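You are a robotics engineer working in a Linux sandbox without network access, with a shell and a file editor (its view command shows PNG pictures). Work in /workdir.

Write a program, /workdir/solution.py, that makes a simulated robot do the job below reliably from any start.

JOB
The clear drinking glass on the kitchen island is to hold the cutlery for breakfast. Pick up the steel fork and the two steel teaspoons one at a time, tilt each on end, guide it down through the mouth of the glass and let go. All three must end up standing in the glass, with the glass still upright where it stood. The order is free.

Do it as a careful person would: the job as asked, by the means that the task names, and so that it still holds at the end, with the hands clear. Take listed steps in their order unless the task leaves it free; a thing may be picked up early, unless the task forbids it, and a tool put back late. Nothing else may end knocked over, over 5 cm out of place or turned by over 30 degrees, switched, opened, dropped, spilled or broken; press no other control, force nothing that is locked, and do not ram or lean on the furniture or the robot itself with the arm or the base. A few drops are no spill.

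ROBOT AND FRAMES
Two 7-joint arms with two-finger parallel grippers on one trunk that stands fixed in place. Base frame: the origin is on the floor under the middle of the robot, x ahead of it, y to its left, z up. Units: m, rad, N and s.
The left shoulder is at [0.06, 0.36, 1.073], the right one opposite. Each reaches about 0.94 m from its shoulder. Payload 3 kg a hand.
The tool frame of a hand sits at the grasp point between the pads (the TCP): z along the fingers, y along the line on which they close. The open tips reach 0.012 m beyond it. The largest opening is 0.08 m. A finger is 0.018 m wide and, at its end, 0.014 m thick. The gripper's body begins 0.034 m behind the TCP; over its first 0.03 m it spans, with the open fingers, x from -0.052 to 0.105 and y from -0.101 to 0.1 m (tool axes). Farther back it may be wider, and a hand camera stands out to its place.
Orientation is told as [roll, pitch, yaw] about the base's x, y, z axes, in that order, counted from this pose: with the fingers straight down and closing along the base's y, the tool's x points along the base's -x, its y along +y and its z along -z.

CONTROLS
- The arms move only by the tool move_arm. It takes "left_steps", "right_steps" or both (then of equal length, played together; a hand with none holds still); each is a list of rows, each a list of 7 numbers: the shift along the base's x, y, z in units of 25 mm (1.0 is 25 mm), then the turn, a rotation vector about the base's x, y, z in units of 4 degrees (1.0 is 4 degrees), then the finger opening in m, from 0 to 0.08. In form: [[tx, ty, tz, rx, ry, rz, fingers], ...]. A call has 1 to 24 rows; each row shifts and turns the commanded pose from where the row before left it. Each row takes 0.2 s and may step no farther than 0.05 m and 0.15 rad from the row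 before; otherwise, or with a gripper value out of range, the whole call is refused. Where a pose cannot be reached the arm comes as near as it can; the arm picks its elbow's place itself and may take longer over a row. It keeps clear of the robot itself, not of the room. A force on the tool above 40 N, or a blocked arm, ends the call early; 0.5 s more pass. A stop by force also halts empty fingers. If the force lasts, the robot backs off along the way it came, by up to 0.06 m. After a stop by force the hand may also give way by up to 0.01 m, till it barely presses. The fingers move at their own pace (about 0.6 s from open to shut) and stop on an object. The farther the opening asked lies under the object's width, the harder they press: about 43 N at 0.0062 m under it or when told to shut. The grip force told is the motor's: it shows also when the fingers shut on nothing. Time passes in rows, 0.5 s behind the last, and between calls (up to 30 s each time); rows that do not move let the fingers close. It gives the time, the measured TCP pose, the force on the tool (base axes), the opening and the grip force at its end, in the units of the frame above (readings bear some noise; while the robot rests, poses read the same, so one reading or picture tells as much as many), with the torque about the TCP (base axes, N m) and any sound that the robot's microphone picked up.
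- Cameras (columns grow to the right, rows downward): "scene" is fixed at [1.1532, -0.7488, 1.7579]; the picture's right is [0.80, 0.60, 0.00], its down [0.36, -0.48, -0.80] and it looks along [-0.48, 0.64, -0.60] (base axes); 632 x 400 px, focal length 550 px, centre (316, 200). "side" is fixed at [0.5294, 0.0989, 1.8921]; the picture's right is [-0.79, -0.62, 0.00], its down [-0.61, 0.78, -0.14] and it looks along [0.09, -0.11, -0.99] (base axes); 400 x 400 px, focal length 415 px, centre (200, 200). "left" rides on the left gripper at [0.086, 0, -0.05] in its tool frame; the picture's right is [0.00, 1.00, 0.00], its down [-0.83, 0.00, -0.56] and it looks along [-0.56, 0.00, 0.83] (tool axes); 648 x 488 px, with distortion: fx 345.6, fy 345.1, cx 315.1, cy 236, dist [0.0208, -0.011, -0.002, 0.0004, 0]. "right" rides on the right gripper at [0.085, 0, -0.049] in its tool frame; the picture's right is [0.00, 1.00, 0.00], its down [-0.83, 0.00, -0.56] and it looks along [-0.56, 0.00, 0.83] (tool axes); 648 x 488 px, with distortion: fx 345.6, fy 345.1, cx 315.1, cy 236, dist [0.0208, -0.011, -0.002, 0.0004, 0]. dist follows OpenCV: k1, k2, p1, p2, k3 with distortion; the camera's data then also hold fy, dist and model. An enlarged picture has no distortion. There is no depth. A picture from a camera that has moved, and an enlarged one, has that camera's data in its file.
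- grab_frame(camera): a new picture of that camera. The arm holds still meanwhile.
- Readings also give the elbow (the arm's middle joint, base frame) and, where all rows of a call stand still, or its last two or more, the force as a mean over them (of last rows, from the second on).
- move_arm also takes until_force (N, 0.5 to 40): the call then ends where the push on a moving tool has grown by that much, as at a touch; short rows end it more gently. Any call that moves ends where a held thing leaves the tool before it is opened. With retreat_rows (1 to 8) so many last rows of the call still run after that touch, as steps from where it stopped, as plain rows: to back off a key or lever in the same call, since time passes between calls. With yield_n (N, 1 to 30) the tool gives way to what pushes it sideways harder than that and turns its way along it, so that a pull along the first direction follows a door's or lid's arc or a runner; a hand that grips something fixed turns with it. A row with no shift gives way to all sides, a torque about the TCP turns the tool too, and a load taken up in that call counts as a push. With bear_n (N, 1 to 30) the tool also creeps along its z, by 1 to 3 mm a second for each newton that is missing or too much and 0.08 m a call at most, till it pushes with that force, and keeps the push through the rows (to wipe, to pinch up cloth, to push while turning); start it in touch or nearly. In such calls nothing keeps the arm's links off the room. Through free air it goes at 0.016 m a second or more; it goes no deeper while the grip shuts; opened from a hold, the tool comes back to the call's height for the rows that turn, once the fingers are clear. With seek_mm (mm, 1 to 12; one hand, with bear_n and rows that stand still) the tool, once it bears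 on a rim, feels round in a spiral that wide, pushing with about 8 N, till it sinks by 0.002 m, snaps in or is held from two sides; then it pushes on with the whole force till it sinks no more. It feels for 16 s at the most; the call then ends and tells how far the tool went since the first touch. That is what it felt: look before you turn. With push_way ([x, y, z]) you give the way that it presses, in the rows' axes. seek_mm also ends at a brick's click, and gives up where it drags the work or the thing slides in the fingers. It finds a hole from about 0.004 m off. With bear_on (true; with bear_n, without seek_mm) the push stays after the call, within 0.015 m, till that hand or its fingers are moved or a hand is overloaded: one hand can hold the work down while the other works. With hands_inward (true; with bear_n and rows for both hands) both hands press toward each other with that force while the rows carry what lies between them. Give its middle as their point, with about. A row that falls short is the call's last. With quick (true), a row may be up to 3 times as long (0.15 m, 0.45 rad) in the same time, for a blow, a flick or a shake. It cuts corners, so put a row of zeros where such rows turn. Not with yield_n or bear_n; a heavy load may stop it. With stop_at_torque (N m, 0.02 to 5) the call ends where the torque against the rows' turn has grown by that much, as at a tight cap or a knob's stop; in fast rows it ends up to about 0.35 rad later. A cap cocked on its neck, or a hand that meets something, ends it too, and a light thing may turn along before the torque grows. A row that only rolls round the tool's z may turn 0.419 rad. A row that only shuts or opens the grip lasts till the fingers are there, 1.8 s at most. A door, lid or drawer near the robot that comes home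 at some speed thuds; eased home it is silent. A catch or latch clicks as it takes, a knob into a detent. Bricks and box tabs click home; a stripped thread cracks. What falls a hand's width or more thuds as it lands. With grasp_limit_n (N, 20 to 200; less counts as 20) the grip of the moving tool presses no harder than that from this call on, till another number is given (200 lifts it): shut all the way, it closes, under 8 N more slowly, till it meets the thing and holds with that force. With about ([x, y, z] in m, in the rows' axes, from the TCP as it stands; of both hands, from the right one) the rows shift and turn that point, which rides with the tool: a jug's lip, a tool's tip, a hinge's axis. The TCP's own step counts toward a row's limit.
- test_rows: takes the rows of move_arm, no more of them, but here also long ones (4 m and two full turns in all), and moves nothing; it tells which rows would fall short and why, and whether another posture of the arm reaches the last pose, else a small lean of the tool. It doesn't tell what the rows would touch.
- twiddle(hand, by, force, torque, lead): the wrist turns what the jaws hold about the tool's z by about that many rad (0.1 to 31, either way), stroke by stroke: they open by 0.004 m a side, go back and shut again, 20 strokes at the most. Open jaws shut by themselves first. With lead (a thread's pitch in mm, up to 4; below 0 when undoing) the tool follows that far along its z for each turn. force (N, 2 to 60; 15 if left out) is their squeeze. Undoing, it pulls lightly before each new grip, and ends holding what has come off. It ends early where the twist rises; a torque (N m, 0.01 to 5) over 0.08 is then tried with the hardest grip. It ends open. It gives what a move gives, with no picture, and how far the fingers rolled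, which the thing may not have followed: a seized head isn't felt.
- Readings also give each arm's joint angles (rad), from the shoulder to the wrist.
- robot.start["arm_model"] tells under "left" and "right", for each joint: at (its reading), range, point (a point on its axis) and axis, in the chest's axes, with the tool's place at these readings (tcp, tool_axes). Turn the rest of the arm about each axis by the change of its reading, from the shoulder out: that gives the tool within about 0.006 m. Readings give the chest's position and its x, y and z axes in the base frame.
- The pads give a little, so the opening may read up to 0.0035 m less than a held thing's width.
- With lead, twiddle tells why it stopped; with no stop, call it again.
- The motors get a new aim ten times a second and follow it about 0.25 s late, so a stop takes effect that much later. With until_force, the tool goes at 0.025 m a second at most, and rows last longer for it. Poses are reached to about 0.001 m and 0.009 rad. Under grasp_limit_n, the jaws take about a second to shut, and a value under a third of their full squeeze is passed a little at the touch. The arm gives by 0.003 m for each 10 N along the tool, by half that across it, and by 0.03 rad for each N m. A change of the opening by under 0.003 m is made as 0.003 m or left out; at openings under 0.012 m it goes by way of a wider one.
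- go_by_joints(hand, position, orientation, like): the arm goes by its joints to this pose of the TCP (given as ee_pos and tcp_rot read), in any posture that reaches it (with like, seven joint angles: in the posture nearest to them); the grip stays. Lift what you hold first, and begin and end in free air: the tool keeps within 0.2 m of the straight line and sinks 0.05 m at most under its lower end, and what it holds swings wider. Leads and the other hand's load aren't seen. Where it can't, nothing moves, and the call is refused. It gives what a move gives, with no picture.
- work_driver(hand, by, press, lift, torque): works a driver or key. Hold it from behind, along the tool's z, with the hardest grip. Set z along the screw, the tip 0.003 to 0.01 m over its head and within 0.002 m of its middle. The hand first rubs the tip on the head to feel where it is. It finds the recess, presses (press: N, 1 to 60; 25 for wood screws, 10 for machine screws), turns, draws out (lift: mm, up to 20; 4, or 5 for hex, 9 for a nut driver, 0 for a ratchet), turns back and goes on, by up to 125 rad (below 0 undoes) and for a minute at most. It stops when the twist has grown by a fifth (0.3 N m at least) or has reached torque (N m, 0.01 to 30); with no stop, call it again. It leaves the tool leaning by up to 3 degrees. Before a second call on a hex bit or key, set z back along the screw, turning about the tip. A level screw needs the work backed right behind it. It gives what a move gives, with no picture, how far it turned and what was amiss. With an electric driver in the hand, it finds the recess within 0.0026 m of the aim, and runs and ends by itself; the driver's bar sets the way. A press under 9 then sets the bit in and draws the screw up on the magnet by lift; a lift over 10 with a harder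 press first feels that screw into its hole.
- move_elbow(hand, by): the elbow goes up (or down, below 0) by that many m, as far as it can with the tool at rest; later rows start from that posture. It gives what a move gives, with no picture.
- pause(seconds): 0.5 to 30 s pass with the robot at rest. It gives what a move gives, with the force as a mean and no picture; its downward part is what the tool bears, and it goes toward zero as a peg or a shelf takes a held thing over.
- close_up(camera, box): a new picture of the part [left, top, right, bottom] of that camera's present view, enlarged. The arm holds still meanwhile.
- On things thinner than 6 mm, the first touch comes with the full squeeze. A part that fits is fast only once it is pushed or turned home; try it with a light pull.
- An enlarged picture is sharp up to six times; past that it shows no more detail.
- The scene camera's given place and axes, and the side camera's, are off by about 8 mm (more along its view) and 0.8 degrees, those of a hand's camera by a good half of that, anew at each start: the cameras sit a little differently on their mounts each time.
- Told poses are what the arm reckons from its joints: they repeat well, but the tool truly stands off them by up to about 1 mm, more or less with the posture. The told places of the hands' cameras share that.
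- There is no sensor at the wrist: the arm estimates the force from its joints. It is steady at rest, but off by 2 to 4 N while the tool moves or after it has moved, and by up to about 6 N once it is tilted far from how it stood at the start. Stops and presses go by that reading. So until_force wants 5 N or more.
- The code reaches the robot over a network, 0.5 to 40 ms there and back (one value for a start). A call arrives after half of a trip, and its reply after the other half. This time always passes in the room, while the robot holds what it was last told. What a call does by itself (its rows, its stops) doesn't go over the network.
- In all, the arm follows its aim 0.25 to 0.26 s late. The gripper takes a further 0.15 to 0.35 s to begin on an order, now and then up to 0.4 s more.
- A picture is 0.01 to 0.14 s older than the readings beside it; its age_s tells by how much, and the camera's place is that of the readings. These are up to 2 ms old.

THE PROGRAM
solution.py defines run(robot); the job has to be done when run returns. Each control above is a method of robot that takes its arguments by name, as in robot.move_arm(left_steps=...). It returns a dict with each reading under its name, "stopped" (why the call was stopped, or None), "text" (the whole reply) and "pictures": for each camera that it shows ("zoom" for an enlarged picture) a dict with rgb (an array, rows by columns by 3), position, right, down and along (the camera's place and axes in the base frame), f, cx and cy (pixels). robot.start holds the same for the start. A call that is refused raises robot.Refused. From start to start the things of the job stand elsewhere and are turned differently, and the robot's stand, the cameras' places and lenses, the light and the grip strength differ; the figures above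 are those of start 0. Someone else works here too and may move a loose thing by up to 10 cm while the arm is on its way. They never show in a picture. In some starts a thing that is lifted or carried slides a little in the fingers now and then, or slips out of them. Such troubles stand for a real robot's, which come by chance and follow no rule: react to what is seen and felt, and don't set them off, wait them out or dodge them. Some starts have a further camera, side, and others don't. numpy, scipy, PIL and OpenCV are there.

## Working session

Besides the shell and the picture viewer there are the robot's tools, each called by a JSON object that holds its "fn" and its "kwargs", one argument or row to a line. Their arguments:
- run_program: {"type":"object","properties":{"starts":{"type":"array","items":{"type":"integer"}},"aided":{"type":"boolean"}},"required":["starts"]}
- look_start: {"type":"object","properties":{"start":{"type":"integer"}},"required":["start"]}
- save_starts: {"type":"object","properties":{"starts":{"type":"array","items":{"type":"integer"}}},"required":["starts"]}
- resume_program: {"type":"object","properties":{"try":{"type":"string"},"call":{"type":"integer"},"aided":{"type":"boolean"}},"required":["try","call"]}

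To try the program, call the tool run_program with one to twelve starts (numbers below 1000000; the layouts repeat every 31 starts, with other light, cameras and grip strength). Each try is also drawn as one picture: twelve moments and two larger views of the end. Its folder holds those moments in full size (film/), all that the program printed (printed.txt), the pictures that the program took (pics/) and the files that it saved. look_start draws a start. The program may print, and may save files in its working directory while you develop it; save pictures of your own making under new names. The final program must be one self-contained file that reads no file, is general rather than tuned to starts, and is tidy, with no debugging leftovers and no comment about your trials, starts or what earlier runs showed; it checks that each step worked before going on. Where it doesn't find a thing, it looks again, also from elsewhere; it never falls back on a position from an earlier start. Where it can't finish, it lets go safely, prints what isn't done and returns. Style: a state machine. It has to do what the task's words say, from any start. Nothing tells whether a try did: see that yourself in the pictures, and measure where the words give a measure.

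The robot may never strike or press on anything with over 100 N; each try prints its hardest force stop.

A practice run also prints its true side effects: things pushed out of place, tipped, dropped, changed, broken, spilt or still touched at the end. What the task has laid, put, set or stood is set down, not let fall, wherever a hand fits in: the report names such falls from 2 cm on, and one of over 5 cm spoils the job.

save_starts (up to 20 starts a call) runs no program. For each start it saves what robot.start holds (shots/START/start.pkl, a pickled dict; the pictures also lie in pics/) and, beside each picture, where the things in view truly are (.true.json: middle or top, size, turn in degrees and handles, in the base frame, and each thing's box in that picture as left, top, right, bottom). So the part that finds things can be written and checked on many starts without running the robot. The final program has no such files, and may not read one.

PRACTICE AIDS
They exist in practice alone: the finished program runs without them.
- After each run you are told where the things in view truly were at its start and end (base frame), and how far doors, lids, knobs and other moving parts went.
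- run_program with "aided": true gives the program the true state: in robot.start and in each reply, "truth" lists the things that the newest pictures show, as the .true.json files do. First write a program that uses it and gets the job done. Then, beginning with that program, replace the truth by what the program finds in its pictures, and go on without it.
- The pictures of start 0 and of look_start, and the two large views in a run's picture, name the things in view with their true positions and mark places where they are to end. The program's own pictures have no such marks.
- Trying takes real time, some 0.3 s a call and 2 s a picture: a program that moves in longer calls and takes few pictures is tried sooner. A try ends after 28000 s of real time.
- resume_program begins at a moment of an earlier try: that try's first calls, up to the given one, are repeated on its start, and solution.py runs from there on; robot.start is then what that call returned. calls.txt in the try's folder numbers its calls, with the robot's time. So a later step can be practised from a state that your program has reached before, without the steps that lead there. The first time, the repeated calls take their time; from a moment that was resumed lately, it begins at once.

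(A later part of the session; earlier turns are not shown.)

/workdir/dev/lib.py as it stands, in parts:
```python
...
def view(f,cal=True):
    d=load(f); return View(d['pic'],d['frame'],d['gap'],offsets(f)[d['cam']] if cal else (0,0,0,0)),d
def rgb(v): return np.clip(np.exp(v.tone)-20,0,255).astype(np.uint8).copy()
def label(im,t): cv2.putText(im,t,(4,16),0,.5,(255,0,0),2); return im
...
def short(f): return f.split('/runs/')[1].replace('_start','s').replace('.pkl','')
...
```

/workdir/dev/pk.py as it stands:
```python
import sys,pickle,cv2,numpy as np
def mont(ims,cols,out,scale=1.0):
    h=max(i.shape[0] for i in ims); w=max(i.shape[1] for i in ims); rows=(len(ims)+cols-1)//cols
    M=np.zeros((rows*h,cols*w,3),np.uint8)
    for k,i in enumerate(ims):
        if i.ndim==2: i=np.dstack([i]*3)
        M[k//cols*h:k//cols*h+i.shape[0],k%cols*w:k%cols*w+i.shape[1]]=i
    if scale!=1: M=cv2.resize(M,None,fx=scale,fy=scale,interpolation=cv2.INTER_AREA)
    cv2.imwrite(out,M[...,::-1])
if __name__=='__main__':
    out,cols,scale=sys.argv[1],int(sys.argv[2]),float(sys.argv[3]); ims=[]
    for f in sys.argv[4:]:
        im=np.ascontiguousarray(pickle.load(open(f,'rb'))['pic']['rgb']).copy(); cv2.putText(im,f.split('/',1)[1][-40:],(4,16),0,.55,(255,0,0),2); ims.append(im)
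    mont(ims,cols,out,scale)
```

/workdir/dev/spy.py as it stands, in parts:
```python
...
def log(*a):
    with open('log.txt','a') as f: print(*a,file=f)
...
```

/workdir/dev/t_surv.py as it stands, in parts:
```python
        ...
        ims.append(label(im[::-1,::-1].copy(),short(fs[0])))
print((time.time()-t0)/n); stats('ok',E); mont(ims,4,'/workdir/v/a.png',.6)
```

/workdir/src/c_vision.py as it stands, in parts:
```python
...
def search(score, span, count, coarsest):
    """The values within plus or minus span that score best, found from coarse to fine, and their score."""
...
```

{"fn": "run_program", "kwargs": {
  "starts": [38,39,41,53,62,63,40,42,43,45,46,50],
  "aided": true
}}

```text
start 38: the program ran to its end; ended at 216 s after 130 calls; force stops 0; side effects: none; picture: runs/008_start38/film.png
truly, at the start (base frame, m): fork middle [0.694, 0.226, 0.921], turned -114.0 degrees; tumbler middle [0.962, 0.144, 0.956], turned 56.0 degrees; teaspoon middle [0.732, -0.152, 0.917], turned 65.0 degrees; teaspoon middle [0.654, -0.154, 0.917], turned -88.0 degrees
truly, at the end (base frame, m): fork middle [0.991, 0.145, 1.001], turned -179.0 degrees; tumbler middle [0.962, 0.144, 0.956], turned 56.0 degrees; teaspoon middle [0.989, 0.138, 0.985], turned 121.0 degrees; teaspoon middle [0.993, 0.141, 0.988], turned 126.0 degrees
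truly, parts that move: kitchen scale tare button slides from 0 (shut) to 2 (open) mm: -0 at the start, -0 to -0 on the way, -0 at the end; island middle top drawer slides from 0 (shut) to 360 (open) mm: 0 at the start, 0 to 0 on the way, 0 at the end; island right drawer slides from 0 (shut) to 360 (open) mm: 0 at the start, 0 to 0 on the way, 0 at the end; island middle second drawer slides from 0 (shut) to 360 (open) mm: 0 at the start, 0 to 0 on the way, 0 at the end; island left drawer slides from 0 (shut) to 360 (open) mm: 0 at the start, 0 to 0 on the way, 0 at the end
Done: the fork and both teaspoons stand in the glass.

start 39: the program ran to its end; ended at 336 s after 213 calls; force stops 0; side effects: none; picture: runs/008_start39/film.png
truly, at the start (base frame, m): fork middle [0.79, 0.139, 0.921], turned -105.0 degrees; tumbler middle [0.953, -0.182, 0.956], turned 98.0 degrees; teaspoon middle [0.802, -0.288, 0.917], turned 147.0 degrees; teaspoon middle [0.652, -0.185, 0.917], turned -154.0 degrees
truly, at the end (base frame, m): fork middle [0.975, -0.174, 1.005], turned -162.0 degrees; tumbler middle [0.953, -0.182, 0.956], turned 98.0 degrees; teaspoon middle [0.98, -0.176, 0.986], turned -166.0 degrees; teaspoon middle [0.98, -0.169, 0.987], turned -159.0 degrees
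truly, parts that move: island right drawer slides from 0 (shut) to 360 (open) mm: 0 at the start, 0 to 0 on the way, 0 at the end; island middle top drawer slides from 0 (shut) to 360 (open) mm: 0 at the start, 0 to 0 on the way, 0 at the end; island middle second drawer slides from 0 (shut) to 360 (open) mm: 0 at the start, 0 to 0 on the way, 0 at the end; island left drawer slides from 0 (shut) to 360 (open) mm: 0 at the start, 0 to 0 on the way, 0 at the end; kitchen scale tare button slides from 0 (shut) to 2 (open) mm: -0 at the start, -0 to -0 on the way, -0 at the end
Done: the fork and both teaspoons stand in the glass.

start 41: the program ran to its end; ended at 388 s after 240 calls; force stops 0; side effects: none; picture: runs/008_start41/film.png
truly, at the start (base frame, m): fork middle [0.738, 0.101, 0.921], turned 13.0 degrees; tumbler middle [0.972, 0.199, 0.956], turned 2.0 degrees; teaspoon middle [0.78, -0.204, 0.917], turned 97.0 degrees; teaspoon middle [0.749, -0.048, 0.917], turned -113.0 degrees
truly, at the end (base frame, m): fork middle [0.999, 0.2, 1.003], turned -176.0 degrees; tumbler middle [0.972, 0.199, 0.956], turned 2.0 degrees; teaspoon middle [0.997, 0.195, 0.985], turned 118.0 degrees; teaspoon middle [1.001, 0.194, 0.986], turned 118.0 degrees
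truly, parts that move: island middle top drawer slides from 0 (shut) to 360 (open) mm: 0 at the start, 0 to 0 on the way, 0 at the end; kitchen scale tare button slides from 0 (shut) to 2 (open) mm: -0 at the start, -0 to -0 on the way, -0 at the end; island right drawer slides from 0 (shut) to 360 (open) mm: 0 at the start, 0 to 0 on the way, 0 at the end; island middle second drawer slides from 0 (shut) to 360 (open) mm: 0 at the start, 0 to 0 on the way, 0 at the end
Done: the fork and both teaspoons stand in the glass.

start 53: the program ran to its end; ended at 237 s after 146 calls; force stops 0; side effects: none; picture: runs/008_start53/film.png
truly, at the start (base frame, m): fork middle [0.829, 0.109, 0.921], turned 166.0 degrees; tumbler middle [0.953, -0.168, 0.956], turned -102.0 degrees; teaspoon middle [0.801, -0.173, 0.917], turned -96.0 degrees; teaspoon middle [0.707, -0.181, 0.917], turned -60.0 degrees
truly, at the end (base frame, m): fork middle [0.976, -0.157, 1.004], turned -155.0 degrees; tumbler middle [0.953, -0.168, 0.956], turned -102.0 degrees; teaspoon middle [0.974, -0.15, 0.984], turned 172.0 degrees; teaspoon middle [0.978, -0.16, 0.983], turned 149.0 degrees
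truly, parts that move: island right drawer slides from 0 (shut) to 360 (open) mm: 0 at the start, 0 to 0 on the way, 0 at the end; island middle top drawer slides from 0 (shut) to 360 (open) mm: 0 at the start, 0 to 0 on the way, 0 at the end; island middle second drawer slides from 0 (shut) to 360 (open) mm: 0 at the start, 0 to 0 on the way, 0 at the end
Done: the fork and both teaspoons stand in the glass.

start 62: the program ran to its end; ended at 230 s after 140 calls; force stops 0; side effects: none; picture: runs/008_start62/film.png
truly, at the start (base frame, m): fork middle [0.767, 0.208, 0.921], turned -32.0 degrees; tumbler middle [0.77, 0.041, 0.956], turned 151.0 degrees; teaspoon middle [0.793, -0.056, 0.917], turned -166.0 degrees; teaspoon middle [0.619, -0.174, 0.917], turned 99.0 degrees
truly, at the end (base frame, m): fork middle [0.798, 0.038, 1.002], turned 173.0 degrees; tumbler middle [0.77, 0.041, 0.956], turned 151.0 degrees; teaspoon middle [0.797, 0.044, 0.984], turned -124.0 degrees; teaspoon middle [0.797, 0.033, 0.985], turned -147.0 degrees
truly, parts that move: island middle top drawer slides from 0 (shut) to 360 (open) mm: 0 at the start, 0 to 0 on the way, 0 at the end; island middle second drawer slides from 0 (shut) to 360 (open) mm: 0 at the start, 0 to 0 on the way, 0 at the end; island right drawer slides from 0 (shut) to 360 (open) mm: 0 at the start, 0 to 0 on the way, 0 at the end; island left drawer slides from 0 (shut) to 360 (open) mm: 0 at the start, 0 to 0 on the way, 0 at the end; kitchen scale tare button slides from 0 (shut) to 2 (open) mm: -0 at the start, -0 to -0 on the way, -0 at the end
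Done: the fork and both teaspoons stand in the glass.

start 63: the program ran to its end; ended at 198 s after 117 calls; force stops 0; side effects: none; picture: runs/008_start63/film.png
truly, at the start (base frame, m): fork middle [0.66, 0.225, 0.921], turned 68.0 degrees; tumbler middle [0.9, -0.035, 0.956], turned -106.0 degrees; teaspoon middle [0.698, -0.055, 0.917], turned -161.0 degrees; teaspoon middle [0.628, -0.216, 0.917], turned 14.0 degrees
truly, at the end (base frame, m): fork middle [0.918, -0.014, 1.003], turned -132.0 degrees; tumbler middle [0.9, -0.035, 0.956], turned -106.0 degrees; teaspoon middle [0.915, -0.011, 0.985], turned -169.0 degrees; teaspoon middle [0.922, -0.019, 0.984], turned 168.0 degrees
truly, parts that move: island middle top drawer slides from 0 (shut) to 360 (open) mm: 0 at the start, 0 to 0 on the way, 0 at the end; island middle second drawer slides from 0 (shut) to 360 (open) mm: 0 at the start, 0 to 0 on the way, 0 at the end; island left drawer slides from 0 (shut) to 360 (open) mm: 0 at the start, 0 to 0 on the way, 0 at the end
Done: the fork and both teaspoons stand in the glass.

start 40: the program ran to its end; ended at 148 s after 98 calls; force stops 0; side effects: none; picture: runs/008_start40/film.png
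truly, at the start (base frame, m): fork middle [0.639, 0.053, 0.921], turned -99.0 degrees; tumbler middle [0.897, 0.036, 0.956], turned 41.0 degrees; teaspoon middle [0.73, -0.346, 0.917], turned 138.0 degrees; teaspoon middle [0.629, -0.244, 0.917], turned -169.0 degrees
truly, at the end (base frame, m): fork middle [0.916, 0.053, 1.004], turned -142.0 degrees; tumbler middle [0.897, 0.036, 0.956], turned 41.0 degrees; teaspoon middle [0.921, 0.047, 0.984], turned 155.0 degrees; teaspoon middle [0.914, 0.058, 0.985], turned -173.0 degrees
truly, parts that move: island middle top drawer slides from 0 (shut) to 360 (open) mm: 0 at the start, 0 to 0 on the way, 0 at the end; kitchen scale tare button slides from 0 (shut) to 2 (open) mm: -0 at the start, -0 to -0 on the way, -0 at the end; island right drawer slides from 0 (shut) to 360 (open) mm: 0 at the start, 0 to 0 on the way, 0 at the end; island middle second drawer slides from 0 (shut) to 360 (open) mm: 0 at the start, 0 to 0 on the way, 0 at the end; island left drawer slides from 0 (shut) to 360 (open) mm: 0 at the start, 0 to 0 on the way, 0 at the end
Done: the fork and both teaspoons stand in the glass.

start 42: the program ran to its end; ended at 259 s after 154 calls; force stops 0; side effects: none; picture: runs/008_start42/film.png
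truly, at the start (base frame, m): fork middle [0.798, 0.227, 0.921], turned -39.0 degrees; tumbler middle [0.738, 0.008, 0.956], turned -72.0 degrees; teaspoon middle [0.836, -0.201, 0.917], turned -121.0 degrees; teaspoon middle [0.71, -0.148, 0.917], turned 67.0 degrees
truly, at the end (base frame, m): fork middle [0.734, 0.006, 1.017], turned -163.0 degrees; tumbler middle [0.738, 0.008, 0.956], turned -72.0 degrees; teaspoon middle [0.754, 0.011, 0.981], turned -144.0 degrees; teaspoon middle [0.758, 0.016, 0.981], turned -142.0 degrees
truly, parts that move: island middle top drawer slides from 0 (shut) to 360 (open) mm: 0 at the start, 0 to 0 on the way, 0 at the end; island right drawer slides from 0 (shut) to 360 (open) mm: 0 at the start, 0 to 0 on the way, 0 at the end; island middle second drawer slides from 0 (shut) to 360 (open) mm: 0 at the start, 0 to 0 on the way, 0 at the end; island left drawer slides from 0 (shut) to 360 (open) mm: 0 at the start, 0 to 0 on the way, 0 at the end; kitchen scale tare button slides from 0 (shut) to 2 (open) mm: -0 at the start, -0 to -0 on the way, -0 at the end
Done: the fork and both teaspoons stand in the glass.

start 43: the program ran to its end; ended at 222 s after 134 calls; force stops 0; side effects: none; picture: runs/008_start43/film.png
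truly, at the start (base frame, m): fork middle [0.781, 0.24, 0.921], turned 170.0 degrees; tumbler middle [0.754, 0.05, 0.956], turned 112.0 degrees; teaspoon middle [0.726, -0.171, 0.917], turned -7.0 degrees; teaspoon middle [0.595, -0.15, 0.917], turned -90.0 degrees
truly, at the end (base frame, m): fork middle [0.779, 0.055, 1.004], turned -171.0 degrees; tumbler middle [0.754, 0.05, 0.956], turned 112.0 degrees; teaspoon middle [0.779, 0.058, 0.983], turned -114.0 degrees; teaspoon middle [0.781, 0.047, 0.984], turned -139.0 degrees
truly, parts that move: island middle top drawer slides from 0 (shut) to 360 (open) mm: 0 at the start, 0 to 0 on the way, 0 at the end; island right drawer slides from 0 (shut) to 360 (open) mm: 0 at the start, 0 to 0 on the way, 0 at the end; island middle second drawer slides from 0 (shut) to 360 (open) mm: 0 at the start, 0 to 0 on the way, 0 at the end; kitchen scale tare button slides from 0 (shut) to 2 (open) mm: -0 at the start, -0 to -0 on the way, -0 at the end
Done: the fork and both teaspoons stand in the glass.

start 45: the program ran to its end; ended at 266 s after 165 calls; force stops 0; side effects: none; picture: runs/008_start45/film.png
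truly, at the start (base frame, m): fork middle [0.718, 0.206, 0.921], turned -97.0 degrees; tumbler middle [0.691, 0.026, 0.956], turned -125.0 degrees; teaspoon middle [0.857, -0.24, 0.917], turned 112.0 degrees; teaspoon middle [0.699, -0.132, 0.917], turned 112.0 degrees
truly, at the end (base frame, m): fork middle [0.724, 0.03, 1.005], turned -159.0 degrees; tumbler middle [0.691, 0.026, 0.956], turned -125.0 degrees; teaspoon middle [0.695, 0.05, 0.982], turned -148.0 degrees; teaspoon middle [0.706, 0.043, 0.981], turned -177.0 degrees
truly, parts that move: island middle top drawer slides from 0 (shut) to 360 (open) mm: 0 at the start, 0 to 0 on the way, 0 at the end; island right drawer slides from 0 (shut) to 360 (open) mm: 0 at the start, 0 to 0 on the way, 0 at the end; island middle second drawer slides from 0 (shut) to 360 (open) mm: 0 at the start, 0 to 0 on the way, 0 at the end; island left drawer slides from 0 (shut) to 360 (open) mm: 0 at the start, 0 to 0 on the way, 0 at the end
Done: the fork and both teaspoons stand in the glass.

start 46: the program ran to its end; ended at 1262 s after 735 calls; force stops 1, the hardest at 40 N; side effects: none; picture: runs/008_start46/film.png
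truly, at the start (base frame, m): fork middle [0.676, 0.112, 0.921], turned 21.0 degrees; tumbler middle [0.9, -0.185, 0.956], turned 175.0 degrees; teaspoon middle [0.751, -0.261, 0.917], turned 45.0 degrees; teaspoon middle [0.636, -0.083, 0.917], turned 46.0 degrees
truly, at the end (base frame, m): fork middle [0.828, -0.137, 0.919], turned -141.0 degrees; tumbler middle [0.9, -0.185, 0.956], turned 175.0 degrees; teaspoon middle [0.912, -0.18, 0.977], turned -172.0 degrees; teaspoon middle [0.922, -0.192, 0.981], turned -151.0 degrees
truly, parts that move: island right drawer slides from 0 (shut) to 360 (open) mm: 0 at the start, 0 to 0 on the way, 0 at the end; island middle top drawer slides from 0 (shut) to 360 (open) mm: 0 at the start, 0 to 0 on the way, 0 at the end; island middle second drawer slides from 0 (shut) to 360 (open) mm: 0 at the start, 0 to 0 on the way, 0 at the end
Not done: a teaspoon still lies on the worktop; a fork was not found.

start 50: the program ran to its end; ended at 246 s after 149 calls; force stops 0; side effects: none; picture: runs/008_start50/film.png
truly, at the start (base frame, m): fork middle [0.83, 0.147, 0.921], turned -136.0 degrees; tumbler middle [0.693, 0.069, 0.956], turned 82.0 degrees; teaspoon middle [0.804, -0.059, 0.917], turned -158.0 degrees; teaspoon middle [0.665, -0.194, 0.917], turned -100.0 degrees
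truly, at the end (base frame, m): fork middle [0.692, 0.068, 1.016], turned -134.0 degrees; tumbler middle [0.693, 0.069, 0.956], turned 82.0 degrees; teaspoon middle [0.705, 0.082, 0.98], turned -151.0 degrees; teaspoon middle [0.713, 0.08, 0.982], turned -153.0 degrees
truly, parts that move: island middle top drawer slides from 0 (shut) to 360 (open) mm: 0 at the start, 0 to 0 on the way, 0 at the end; island right drawer slides from 0 (shut) to 360 (open) mm: 0 at the start, 0 to 0 on the way, 0 at the end; island middle second drawer slides from 0 (shut) to 360 (open) mm: 0 at the start, 0 to 0 on the way, 0 at the end; kitchen scale tare button slides from 0 (shut) to 2 (open) mm: -0 at the start, -0 to -0 on the way, -0 at the end; island left drawer slides from 0 (shut) to 360 (open) mm: 0 at the start, 0 to 0 on the way, 0 at the end; dial turns from 0 (shut) to 355 (open) degrees: 0 at the start, 0 to 0 on the way, 0 at the end
Done: the fork and both teaspoons stand in the glass.
```

```bash
cd /workdir; grep -n "STATE approach\|STOP\|truth\|STATE put_back\|STATE lower\|STATE back_off\|STATE look" runs/008_start46/log.txt | cut -c1-210 | head -70; for s in 42 50; do grep -A6 "STATE lower" runs/008_start$s/log.txt | tail -7 | cut -c1-200; done
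```

```text
3:      truth ('fork', (0.676, 0.112, 0.921), 21.0, 0)
4:      truth ('teaspoon', (0.636, -0.083, 0.917), 46.0, 0)
5:      truth ('teaspoon', (0.751, -0.261, 0.917), 45.0, 0)
6:      truth ('tumbler', (0.9, -0.185, 0.956), 175.0, 0)
8:STATE look_into_glass 
12:STATE approach teaspoon [ 0.755 -0.264] 44 right s=-24 f=0 l=34 r=0 c=1.02 
19:  [19] t=30.3 r move n=11 [ 0.7354 -0.2771  0.9253] h=45 l=34 r=0 gap=27.8 F=[0.4, -0.8, 3.5] STOP in row 9 (right hand): the force on the tool changed by as much as was asked; the  
21:  [21] t=33.1 r move n=3 [ 0.7354 -0.2772  0.9557] h=45 l=34 r=-0 gap=0.0 F=[0.8, -0.4, 1.3] | teas in tool [-7 -1 42] pitch 35 STOP in row 3 (right hand): the held thing left the tool; the commanded pose is
22:STATE back_off 
24:      truth ('teaspoon', (0.748, -0.265, 0.917), 43.0, 5)
31:STATE approach teaspoon [ 0.752 -0.266] 42 right s=-24 f=0 l=34 r=0 c=1.02 
39:  [40] t=69.9 r move n=11 [ 0.7299 -0.2791  0.9252] h=43 l=34 r=-0 gap=28.0 F=[-1.6, -1.7, 1.7] STOP in row 9 (right hand): the force on the tool changed by as much as was asked; the  
41:  [42] t=72.3 r move n=3 [ 0.7299 -0.279   0.9547] h=43 l=34 r=-0 gap=0.0 F=[0.7, -1.7, 0.5] | teas in tool [-5 -4 42] pitch 47 STOP in row 3 (right hand): the held thing left the tool; the commanded pose is
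42:STATE back_off 
44:      truth ('teaspoon', (0.742, -0.263, 0.917), 43.0, 13)
51:STATE approach teaspoon [ 0.749 -0.266] 42 right s=-24 f=0 l=34 r=0 c=1.02 
59:  [61] t=109.8 r move n=11 [ 0.725  -0.2777  0.9254] h=43 l=34 r=0 gap=28.0 F=[1.2, -1.1, 2.9] STOP in row 10 (right hand): the force on the tool changed by as much as was asked; the 
67:STATE lower 
70:      truth ('teaspoon', (0.912, -0.177, 0.978), -172.0, 57)
78:STATE approach teaspoon [ 0.641 -0.084] 46 right s=-24 f=0 l=34 r=0 c=1.02 
86:  [92] t=167.8 r move n=11 [ 0.6166 -0.0982  0.9253] h=46 l=34 r=-0 gap=27.5 F=[-0.1, -1.2, 3.3] STOP in row 7 (right hand): the force on the tool changed by as much as was asked; the  
91:  [97] t=177.5 r move n=20 [ 0.7592 -0.1219  1.0583] h=-99 l=-8 r=0 gap=0.0 F=[0.5, -2.5, -0.5] STOP in row 7 (right hand): the held thing left the tool; the commanded pose is now the 
92:      truth ('teaspoon', (0.75, -0.05, 0.917), -101.0, 12)
93:STATE put_back 
94:STATE back_off 
96:      truth ('teaspoon', (0.753, -0.051, 0.917), -101.0, 13)
102:STATE approach teaspoon [ 0.758 -0.052] -102 right s=0 f=0 l=0 r=0 c=0.59 -> [ 0.72 -0.08] -60
109:  [114] t=210.8 r move n=11 [ 0.7551 -0.0521  0.9226] h=-101 l=0 r=-0 gap=24.0 F=[-0.9, -2.0, 2.3] STOP in row 9 (right hand): the force on the tool changed by as much as was asked; the  
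115:  [120] t=218.2 r move n=11 [ 0.72   -0.079   0.9225] h=-60 l=-0 r=0 gap=4.7 F=[-0.2, -2.7, 1.3] | teas in tool [-1  0  6] pitch 11 STOP in row 7 (right hand): the force on the tool changed by as much as wa
117:      truth ('teaspoon', (0.719, -0.078, 0.917), -62.0, 13)
120:STATE approach teaspoon [ 0.72 -0.08] -60 right s=-24 f=0 l=34 r=0 c=0.01 
126:  [129] t=230.1 r move n=11 [ 0.7087 -0.0578  0.9254] h=-62 l=34 r=0 gap=27.8 F=[0.7, -1.0, 2.2] STOP in row 9 (right hand): the force on the tool changed by as much as was asked; the  
130:  [133] t=235.5 r move n=13 [ 0.7497 -0.0842  1.0124] h=-99 l=13 r=0 gap=0.0 F=[-1.0, -3.2, 1.5] STOP in row 9 (right hand): the held thing left the tool; the commanded pose is now the 
131:      truth ('teaspoon', (0.753, -0.054, 0.917), -115.0, 18)
132:STATE put_back 
133:STATE back_off 
140:STATE approach teaspoon [ 0.76  -0.056] -116 right s=0 f=0 l=0 r=0 c=0.63 -> [ 0.72 -0.08] -60
147:  [150] t=266.7 r move n=11 [ 0.7525 -0.0548  0.9223] h=-115 l=-0 r=-0 gap=24.0 F=[0.1, -1.4, 1.8] STOP in row 9 (right hand): the force on the tool changed by as much as was asked; the  
153:  [156] t=275.3 r move n=11 [ 0.7199 -0.0804  0.9224] h=-60 l=-0 r=0 gap=4.7 F=[0.6, -1.6, 2.6] | teas in tool [-1 -1  5] pitch 19 STOP in row 9 (right hand): the force on the tool changed by as much as was
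155:      truth ('teaspoon', (0.72, -0.079, 0.917), -58.0, 18)
158:STATE approach teaspoon [ 0.72 -0.08] -60 right s=-24 f=0 l=34 r=0 c=0.01 
164:  [165] t=287.3 r move n=11 [ 0.7084 -0.059   0.9254] h=-58 l=34 r=0 gap=27.5 F=[0.0, -1.2, 0.7] STOP in row 9 (right hand): the force on the tool changed by as much as was asked; the  
180:STATE put_back 
182:  [188] t=312.1 r move n=19 [ 0.7398 -0.0828  1.108 ] h=-78 l=17 r=0 gap=0.0 F=[0.6, -2.2, 0.1] STOP in row 8 (right hand): the held thing left the tool; the commanded pose is now the 
183:      truth ('teaspoon', (0.736, -0.027, 0.92), -82.0, 10)
184:STATE back_off 
186:      truth ('teaspoon', (0.739, -0.026, 0.917), -82.0, 13)
192:STATE approach teaspoon [ 0.743 -0.028] -81 right s=0 f=180 l=20 r=0 c=0.50 -> [ 0.68 -0.12] -80
199:  [205] t=343.3 r move n=11 [ 0.7392 -0.0191  0.9246] h=99 l=20 r=0 gap=24.0 F=[0.0, -2.8, -0.2] STOP in row 10 (right hand): the force on the tool changed by as much as was asked; the 
203:  [209] t=346.7 r move n=6 [ 0.7051 -0.0737  0.9622] h=99 l=20 r=-1 gap=0.0 F=[0.5, -3.3, 0.5] STOP in row 4 (right hand): the held thing left the tool; the commanded pose is now the 
204:      truth ('teaspoon', (0.729, -0.031, 0.917), -90.0, 18)
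205:STATE put_back 
206:STATE back_off 
213:STATE approach teaspoon [ 0.735 -0.031] -92 right s=0 f=0 l=0 r=0 c=0.48 -> [ 0.68 -0.12] -80
220:  [226] t=375.8 r move n=11 [ 0.7286 -0.0321  0.9225] h=-91 l=-0 r=-0 gap=24.0 F=[-1.1, -0.7, 1.1] STOP in row 8 (right hand): the force on the tool changed by as much as was asked; the  
226:  [232] t=383.1 r move n=11 [ 0.6807 -0.1201  0.9226] h=-80 l=0 r=0 gap=4.5 F=[0.0, -1.4, 3.6] | teas in tool [-1  0  6] pitch 19 STOP in row 8 (right hand): the force on the tool changed by as much as was 
228:      truth ('teaspoon', (0.681, -0.119, 0.917), -78.0, 18)
231:STATE approach teaspoon [ 0.68 -0.12] -80 right s=-24 f=0 l=34 r=0 c=0.01 
237:  [241] t=394.4 r move n=11 [ 0.6766 -0.0962  0.9252] h=-78 l=34 r=-0 gap=27.5 F=[0.3, -3.0, 2.7] STOP in row 8 (right hand): the force on the tool changed by as much as was asked; the  
241:  [245] t=398.2 r move n=18 [ 0.6945 -0.1063  0.9891] h=-87 l=27 r=0 gap=0.0 F=[0.3, -3.3, 0.9] STOP in row 3 (right hand): the held thing left the tool; the commanded pose is now the 
242:      truth ('teaspoon', (0.696, -0.116, 0.917), -79.0, 6)
243:STATE put_back 
244:STATE back_off 
246:      truth ('teaspoon', (0.696, -0.116, 0.917), -79.0, 5)
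252:STATE approach teaspoon [ 0.702 -0.117] -78 right s=-24 f=0 l=34 r=0 c=0.02 
259:  [262] t=425.7 r move n=11 [ 0.6927 -0.092   0.9253] h=-78 l=34 r=-0 gap=28.0 F=[1.8, -2.6, 2.8] STOP in row 8 (right hand): the force on the tool changed by as much as was asked; the  
263:  [266] t=431.0 r move n=23 [ 0.7458 -0.1087  1.02  ] h=-114 l=10 r=0 gap=0.0 F=[-0.1, -4.4, 1.9] STOP in row 10 (right hand): the held thing left the tool; the commanded pose is now th 
264:      truth ('teaspoon', (0.751, -0.075, 0.917), -109.0, 13)
265:STATE put_back 
266:STATE back_off 
STATE lower 
  [143] t=248.6 l move n=7 [0.7298 0.005  1.0708] h=-157 l=-48 r=0 gap=7.4 F=[-0.1, 1.3, 4.4] | fork in tool [10  0 17] pitch 40  
      truth ('teaspoon', (0.75, 0.011, 0.98), -156.0, 55)
      truth ('teaspoon', (0.754, 0.015, 0.979), -149.0, 57)
  [144] t=249.7 l move n=1 [0.7298 0.0051 1.0708] h=-157 l=-48 r=0 gap=20.3 F=[0.1, 1.5, 4.6]  
      truth ('fork', (0.734, 0.006, 1.017), -163.0, 82)
      truth ('teaspoon', (0.754, 0.011, 0.981), -144.0, 62)
STATE lower 
  [138] t=234.4 l move n=7 [0.6834 0.065  1.0745] h=-155 l=-56 r=0 gap=7.9 F=[1.1, 5.8, 1.1] | fork in tool [20 -1 18] pitch 34  
      truth ('teaspoon', (0.702, 0.08, 0.978), -145.0, 55)
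      truth ('teaspoon', (0.71, 0.075, 0.98), -149.0, 60)
  [139] t=235.3 l move n=1 [0.6833 0.065  1.0745] h=-154 l=-56 r=0 gap=19.8 F=[1.0, 5.9, 1.4]  
      truth ('fork', (0.692, 0.068, 1.016), -134.0, 80)
      truth ('teaspoon', (0.705, 0.082, 0.98), -151.0, 59)
```

```bash
cd /workdir/dev; cat > m2.py <<'E'
from lib import *
ims=[]
for a in sys.argv[3:]:
    r,n=a.split('/'); r=glob.glob(f'/workdir/runs/{r.replace("s","_start")}')[0]
    f=sorted(glob.glob(f'{r}/{n}_*.pkl' if n.isdigit() else f'{r}/*_{n}_*.pkl'))[-1]
    v,d=view(f); ims.append(label(rgb(v),short(f)))
mont(ims,int(sys.argv[1]),'/workdir/v/a.png',float(sys.argv[2]))
E
python m2.py 2 .9 008s42/confirm 008s50/confirm 008s46/survey 008s46/descend
```

```text
(no output)
```

View /workdir/v/a.png

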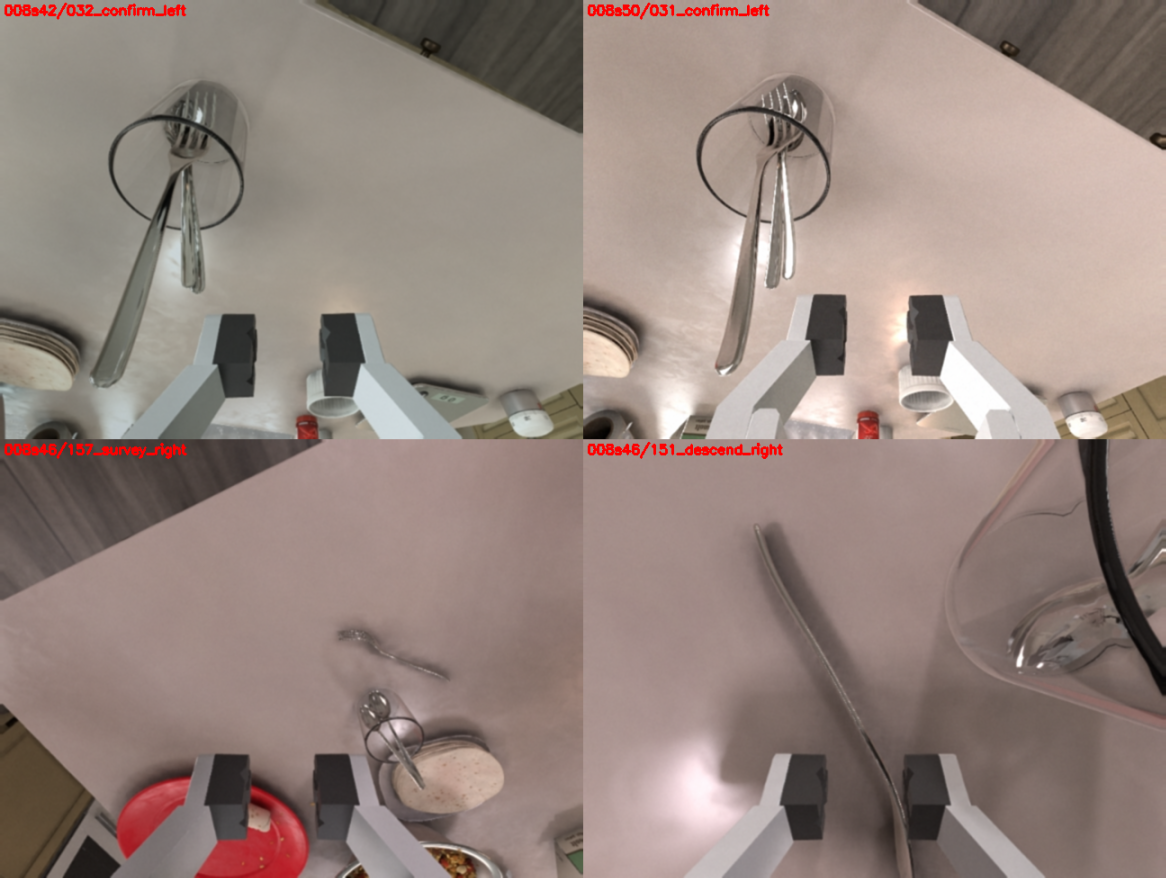

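```bash
cd /workdir; cat > dev/slips.py <<'E'
import glob,re,sys
for r in sorted(glob.glob(f'/workdir/runs/{sys.argv[1]}_start*')):
    L=open(r+'/log.txt').read().split('\n'); out=[]; t0=None; st=''; cur=''; n=0
    for l in L:
        if l.startswith('STATE'):
            st=l.split()[1]
            if st=='approach': m=re.search(r'approach (\w).*s=(\S+) f=(\S+) l=(\S+) r=(\S+)',l); cur=f"{m[1]}{m[2]}"+('' if m[4]=='34' and m[3]=='0' else 'L'+m[4]); n+=1
        m=re.search(r't=([\d.]+) . move n=(\d+).*gap=([\d.]+)',l)
        if m:
            t,g=float(m[1]),float(m[3])
            if st=='grasp' and m[2]=='1' and t0 is None and g<19: t0=t; g0=g
            elif t0 is not None and g<1.2: out.append(f'{cur}({g0}):X{t-t0:.0f}'); t0=None
            elif t0 is not None and g>15 and m[2]=='1': out.append(f'{cur}({g0}):{t-t0:.0f}'); t0=None
    if any('X' in o for o in out) or '-a' in sys.argv: print(r.split('/')[-1].replace('_start','s'),n,' '.join(out))
E
python dev/slips.py '00[678]'; grep -n "STATE approach fork\|truth ('fork\|40 N\|force on the tool pa\|STATE lower" runs/008_start46/log.txt | cut -c1-150 | head -40; grep -n "STOP" runs/008_start46/log.txt | grep -v "as was asked\|left the tool" | cut -c1-250
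```

```text
3:      truth ('fork', (0.676, 0.112, 0.921), 21.0, 0)
67:STATE lower 
281:  [284] t=459.9 r move n=1 [ 0.7516 -0.076   0.9226] h=-108 l=-0 r=-0 gap=6.0 F=[-0.7, -2.7, 0.5] STOP in row 1 (right hand): the force on the too
307:STATE lower 
319:STATE approach fork [0.678 0.111] 20 right s=-25 f=0 l=34 r=0 c=0.03 
330:      truth ('fork', (0.668, 0.114, 0.925), 21.0, 4)
333:      truth ('fork', (0.668, 0.114, 0.921), 20.0, 0)
340:STATE approach fork [0.671 0.113] 20 right s=-25 f=0 l=34 r=0 c=0.03 
354:      truth ('fork', (0.752, -0.077, 0.921), -103.0, 0)
363:STATE approach fork [ 0.756 -0.077] -103 right s=-10 f=0 l=0 r=0 c=0.56 -> [ 0.68 -0.12] -80
378:      truth ('fork', (0.68, -0.121, 0.921), -80.0, 0)
381:STATE approach fork [ 0.68 -0.12] -80 right s=-25 f=0 l=34 r=0 c=0.01 
392:      truth ('fork', (0.682, -0.114, 0.921), -85.0, 0)
401:STATE approach fork [ 0.686 -0.114] -85 right s=-25 f=0 l=34 r=0 c=0.02 
413:      truth ('fork', (0.837, -0.121, 0.921), -136.0, 0)
422:STATE approach fork [ 0.842 -0.122] -135 right s=46 f=158 l=34 r=0 c=4.92 -> [ 0.68 -0.2 ] 100
435:      truth ('fork', (0.828, -0.137, 0.919), -141.0, 99)
445:STATE approach fork [ 0.834 -0.133] -140 right s=46 f=180 l=34 r=0 c=3.37 -> [ 0.68 -0.16] 100
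459:STATE approach fork [ 0.834 -0.133] -140 right s=46 f=180 l=34 r=0 c=3.37 -> [ 0.68 -0.16] 100
475:STATE approach fork [ 0.833 -0.133] -139 right s=46 f=180 l=34 r=0 c=3.37 -> [ 0.68 -0.16] 100
489:STATE approach fork [ 0.833 -0.134] -139 right s=46 f=180 l=34 r=0 c=3.32 -> [ 0.68 -0.16] 100
498:STATE approach fork [ 0.831 -0.136] -139 right s=46 f=180 l=34 r=0 c=3.25 -> [ 0.68 -0.16] 100
512:STATE approach fork [ 0.83  -0.137] -138 right s=46 f=0 l=-15 r=0 c=3.58 -> [ 0.68 -0.2 ] -100
524:STATE approach fork [ 0.832 -0.135] -139 right s=46 f=180 l=34 r=0 c=3.26 -> [ 0.68 -0.16] 100
538:STATE approach fork [ 0.831 -0.136] -138 right s=46 f=180 l=34 r=0 c=3.28 -> [ 0.68 -0.16] 100
552:STATE approach fork [ 0.831 -0.135] -139 right s=46 f=180 l=34 r=0 c=3.27 -> [ 0.68 -0.16] 100
566:STATE approach fork [ 0.833 -0.133] -139 right s=46 f=180 l=34 r=0 c=3.36 -> [ 0.68 -0.16] 100
571:STATE approach fork [ 0.833 -0.133] -139 right s=46 f=180 l=34 r=0 c=3.36 -> [ 0.68 -0.16] 100
583:STATE approach fork [ 0.833 -0.134] -139 right s=46 f=180 l=34 r=0 c=3.36 -> [ 0.68 -0.16] 100
588:STATE approach fork [ 0.824 -0.136] -134 right s=6 f=158 l=34 r=0 c=4.12 -> [ 0.68 -0.16] 100
600:STATE approach fork [ 0.832 -0.136] -139 right s=46 f=0 l=-15 r=0 c=3.76 -> [ 0.68 -0.2 ] -100
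281:  [284] t=459.9 r move n=1 [ 0.7516 -0.076   0.9226] h=-108 l=-0 r=-0 gap=6.0 F=[-0.7, -2.7, 0.5] STOP in row 1 (right hand): the force on the tool passed its limit at 40 N (the reading Traceback (most recent call last):
  File "/workdir/dev/slips.py", line 3, in <module>
    L=open(r+'/log.txt').read().split('\n'); out=[]; t0=None; st=''; cur=''; n=0
      ~~~~^^^^^^^^^^^^^^
FileNotFoundError: [Errno 2] No such file or directory: '/workdir/runs/006_start2/log.txt'
```

```bash
cd /workdir; python dev/slips.py '00[78]'; sed -n '274,284p;422,436p;445,453p' runs/008_start46/log.txt | cut -c1-175
```

```text
007s13 6 t0L20(5.6):X5 t-24(6.6):18 t0L20(5.4):10 t-24(6.2):18 f-25(7.6):15
007s20 7 t0L0(5.0):X3 t0L0(5.0):8 t-24(6.3):17 t-24(6.6):X1 t-24(6.6):14 f-25(7.6):X3 f-25(7.6):18
007s22 86 t10L34(4.9):8 t-24(6.5):6 t-24(6.4):7 t-24(6.6):7 t-32(6.6):7 t-32(6.8):7 t-40(7.2):7 t-40(7.2):7 t0L20(4.6):7 t-24(6.5):7 t-24(6.5):7 t-24(6.6):7 t-32(6.6):7 t-32(6.8):7 t-40(7.2):7 t-40(7.2):7 t0L20(4.7):6 t-32(6.8):7 t0L20(4.8):6 t-32(6.6):7 t0L20(4.7):7 t-40(7.2):7 t0L20(4.7):7 t-40(7.2):7 t0L20(4.7):6 t0L20(4.7):7 t0L20(4.7):6 t-24(6.5):X1 t0L20(4.7):7 t-24(6.1):7 t0L20(4.7):X1 t0L20(4.7):7 t-24(6.5):7 t0L20(4.7):6 t-32(6.8):7 t0L20(4.6):7 t-32(6.6):7 t0L20(4.7):7 t-40(7.2):7 t0L20(4.7):6 t-40(7.2):7 t0L20(4.6):7 t0L20(4.7):X2 t0L20(4.8):7 t0L20(4.6):X4 t0L20(4.6):7 t-32(6.5):X1 t0L20(4.7):6 t0L20(4.6):6 t0L20(4.7):6 t0L20(4.6):6 t0L20(4.7):X1 t0L20(4.7):6 t0L20(4.7):7 t0L20(4.7):7 t0L20(4.7):6 t0L20(4.7):6 t0L20(4.6):6 t0L20(4.7):6 t0L20(4.7):7 t0L20(4.7):6 t0L20(4.7):X1 t0L20(4.7):6 t0L20(4.6):7 t0L20(4.7):7 t0L20(4.6):6 t0L20(4.6):7 t0L20(4.6):7 t0L20(4.7):6 t0L20(4.6):6 t0L20(4.7):6 t0L20(4.6):7 t0L20(4.6):6 t0L20(4.6):6 t0L20(4.6):7 t0L20(4.6):6 t0L20(4.7):7 t0L20(4.6):6 t0L20(4.7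):6 t0L20(4.6):X2 t0L20(4.6):X1 t0L20(4.6):7 t-40(6.9):7 t0L20(4.6):7 t-24(6.2):7 t0L20(4.6):7
007s6 10 t0L20(4.6):X5 t-24(6.1):7 t-24(5.9):6 t-24(6.5):X1 t-24(6.5):X1 t-24(6.7):18 t-24(6.5):18 f-10L20(7.4):9 f-25(7.8):14
007s7 81 t0L0(5.3):X4 t-24(5.9):9 t-24(6.6):7 t-24(6.6):7 t-32(6.9):6 t-32(6.9):7 t-40(7.3):X3 t-40(6.9):7 t0L20(4.6):7 t-24(6.6):7 t-24(6.3):7 t-24(6.3):7 t-32(6.6):7 t-32(6.6):7 t-24(6.3):6 t-24(6.3):9 t-24(6.6):7 t-24(6.6):X1 t-24(6.6):7 t-32(6.9):6 t-32(6.9):7 t-40(7.3):7 t0L20(5.0):6 t-24(6.6):7 t-24(6.6):6 t-24(6.6):6 t-32(6.6):7 t-32(6.6):X1 t-32(6.9):X1 t-32(6.6):7 t-32(6.9):6 t-40(7.3):7 t-40(7.3):7 t0L20(4.6):6 t-32(6.9):7 t-40(7.3):7 t0L20(5.0):X1 t-24(6.6):7 t0L20(5.0):6 t-32(6.9):6 t0L20(4.6):6 t-40(7.3):7 t0L20(4.6):6 t-40(7.3):7 t0L20(4.6):6 t0L20(5.0):8 t0L20(5.0):6 t-24(6.6):7 t0L20(5.0):X1 t0L20(5.0):6 t-24(6.6):7 t0L20(4.6):6 t-32(6.9):7 t0L20(5.0):6 t-40(7.3):7 t0L20(5.0):X1 t-40(7.3):6 t-40(7.3):7 t0L20(5.0):6 t0L20(4.6):7 t0L20(4.6):6 t-40(7.3):7 t0L20(4.6):6 t0L20(5.0):6 t0L20(5.0):6 t0L20(5.0):6 t0L20(4.6):9 t0L20(5.0):6 t0L20(4.6):X1 t0L20(4.6):6 t0L20(5.0):6 t0L20(4.6):7 t0L20(5.0):6 t0L20(4.6):7 t0L20(4.6):6 t0L20(4.6):6 t0L20(5.0):6 t0L20(4.6):6 t0L20(4.6):X2
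007s8 79 t0L20(5.6):X3 t-24(6.5):7 t-24(6.5):6 t-32(6.6):7 t-32(6.5):7 t-40(7.0):X1 t-32(6.6):7 t-40(7.1):7 t-40(7.1):7 t0L20(5.6):7 t-24(6.5):X2 t-24(6.5):7 t-24(6.5):X1 t-24(6.5):7 t-24(6.5):7 t-32(6.6):7 t-32(6.6):7 t-40(7.1):6 t0L20(5.8):6 t-24(6.5):6 t-24(6.5):6 t0L20(5.6):6 t-24(6.5):6 t0L20(5.6):6 t-32(6.6):X1 t0L20(5.8):6 t-24(6.0):6 t0L20(5.6):6 t-24(6.0):7 t0L20(5.6):6 t-32(6.1):7 t0L20(5.6):6 t-32(6.3):7 t0L20(5.6):8 t-24(6.0):7 t0L20(5.4):6 t-24(6.0):7 t0L20(5.6):6 t-32(6.3):7 t0L20(5.4):6 t-24(6.0):7 t0L20(5.6):6 t-24(6.0):7 t0L20(5.6):6 t-32(6.5):7 t0L20(5.6):6 t-32(6.6):7 t0L20(5.8):6 t-40(7.0):6 t0L20(5.6):X2 t0L20(5.3):8 t-40(7.0):6 t0L20(5.6):6 t0L20(4.4):7 t0L20(5.6):7 t-24(6.5):7 t-24(6.5):7 t-24(6.5):7 t-32(6.5):7 t-32(6.6):7 t-40(7.1):7 t-40(7.0):7 t0L20(5.6):6 t-24(6.5):6 t0L20(5.6):X1 t-40(7.1):7 t-40(7.0):7 t0L20(5.6):6 t-32(6.5):7 t0L20(5.6):7 t-32(6.6):X1 t0L20(5.6):6 t-32(6.3):7 t0L20(5.6):6 t-24(6.0):7 t0L20(5.6):6 t-32(6.3):7 t0L20(5.6):6 t-24(6.0):6
008s39 9 t0L20(5.9):8 t-24(6.5):13 t-24(6.5):X1 t-24(6.5):17 f-10L20(6.8):14 f-25(7.7):X9 f-10L-15(7.4):7 f-25(7.7):X1 f-25(7.7):18
008s41 8 t0L20(5.7):X1 t0L20(6.1):X2 t0L20(6.1):10 t-24(6.5):14 t-24(6.7):18 f-25(8.2):18
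008s42 6 t0L-15(5.2):8 t-24(6.5):18 t-24(6.1):16 f-25(7.9):X5 f-25(7.7):20
008s46 38 t-24(6.5):X1 t-24(6.5):X1 t-24(6.0):21 t-24(6.5):X9 t0L0(4.7):7 t-24(6.0):X4 t0L0(4.7):8 t-24(6.0):X24 t0L20(5.5):X2 t0L0(4.5):7 t-24(6.0):X3 t-24(6.5):X4 t0L0(6.0):7 t-24(6.0):15 f-25(8.0):X1 f-25(8.0):X8 f-10L0(6.7):7 f-25(8.0):X3 f-25(8.0):X6
  [276] t=450.6 l move n=9 [0.4196 0.4788 1.3391] h=152 l=-1 r=-0 gap=20.3 F=[0.4, 0.4, 0.7]  
  [278] t=453.4 r move n=11 [ 0.7571 -0.0775  1.0371] h=-110 l=0 r=0 gap=24.0 F=[-1.5, -1.0, 0.2]  
STATE descend 
  [280] t=455.3 r move n=6 [ 0.7522 -0.0759  0.948 ] h=-109 l=0 r=0 gap=24.0 F=[0.2, -3.0, 1.0]  
STATE grasp 
  [282] t=456.6 r move n=3 [ 0.7514 -0.0759  0.9274] h=-108 l=0 r=0 gap=24.0 F=[-1.4, -1.6, 1.6]  
  [283] t=458.9 r move n=11 [ 0.7519 -0.0764  0.9223] h=-108 l=0 r=0 gap=24.0 F=[-0.6, -2.0, 2.1] STOP in row 9 (right hand): the force on the tool changed by as much as was a
  [284] t=459.9 r move n=1 [ 0.7516 -0.076   0.9226] h=-108 l=-0 r=-0 gap=6.0 F=[-0.7, -2.7, 0.5] STOP in row 1 (right hand): the force on the tool passed its limit at 40 N (t
      truth ('teaspoon', (0.751, -0.075, 0.917), -111.0, 13)
  [285] t=461.0 r move n=3 [ 0.7514 -0.0762  0.9528] h=-108 l=-0 r=-0 gap=4.5 F=[0.5, -2.4, -0.7] | teas in tool [-1  1  6] pitch 15  
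STATE lay_over 
STATE approach fork [ 0.842 -0.122] -135 right s=46 f=158 l=34 r=0 c=4.92 -> [ 0.68 -0.2 ] 100
  [424] t=674.7 l move n=9 [0.4192 0.4792 1.3387] h=151 l=-1 r=-0 gap=20.3 F=[0.8, 0.5, -0.3]  
  [426] t=678.5 r move n=16 [ 0.6978 -0.1711  1.2012] h=-72 l=16 r=-0 gap=44.0 F=[0.3, -0.9, 0.5]  
  [427] t=682.8 r move n=15 [ 0.8102 -0.154   1.0394] h=23 l=34 r=-0 gap=44.0 F=[-0.6, -1.1, 1.7]  
STATE descend 
  [429] t=685.5 r move n=6 [ 0.8043 -0.1529  0.9512] h=22 l=34 r=-0 gap=44.0 F=[0.0, -1.1, 1.3]  
STATE grasp 
  [431] t=686.8 r move n=3 [ 0.8073 -0.1508  0.9296] h=22 l=34 r=-0 gap=44.0 F=[-0.7, -1.7, 2.7]  
  [432] t=689.2 r move n=11 [ 0.8071 -0.1513  0.9252] h=22 l=34 r=0 gap=44.0 F=[-0.5, -2.1, 2.2] STOP in row 10 (right hand): the force on the tool changed by as much as was a
  [433] t=690.4 r move n=1 [ 0.8073 -0.1512  0.9271] h=22 l=34 r=-0 gap=22.0 F=[-0.7, -1.1, 5.1] | fork in tool [29 -6 26] pitch 44  
  [434] t=691.5 r move n=3 [ 0.8068 -0.1514  0.9551] h=22 l=34 r=0 gap=2.2 F=[0.1, -0.4, 1.2] | fork in tool [24 -7 35] pitch 123  
STATE lay_over 
  [436] t=692.8 r move n=15 [ 0.7595 -0.1586  0.9949] h=22 l=20 r=-0 gap=0.0 F=[-0.8, -2.7, 1.0] STOP in row 3 (right hand): the held thing left the tool; the commanded pose i
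      truth ('fork', (0.828, -0.137, 0.919), -141.0, 99)
STATE put_back 
STATE approach fork [ 0.834 -0.133] -140 right s=46 f=180 l=34 r=0 c=3.37 -> [ 0.68 -0.16] 100
  [447] t=716.6 l move n=9 [0.4189 0.4797 1.3388] h=152 l=-1 r=-0 gap=20.3 F=[-0.6, 1.3, 0.7]  
  [449] t=720.7 r move n=17 [ 0.6876 -0.1769  1.2071] h=-66 l=15 r=-0 gap=43.7 F=[-0.7, -2.7, 2.0]  
  [450] t=724.6 r move n=17 [ 0.7999 -0.1639  1.0416] h=40 l=34 r=-0 gap=43.7 F=[0.7, -1.0, 1.7]  
STATE descend 
  [452] t=726.5 r move n=6 [ 0.8008 -0.1629  0.9527] h=46 l=34 r=-0 gap=43.7 F=[-0.1, -1.5, 1.7]  
STATE back_off 
  [454] t=727.5 r move n=1 [ 0.8007 -0.1631  0.953 ] h=46 l=34 r=0 gap=43.7 F=[-0.2, -1.4, 1.9]  
  [455] t=728.8 r move n=4 [ 0.8004 -0.163   0.9926] h=46 l=34 r=0 gap=43.7 F=[-0.6, -1.2, 0.7]  
```

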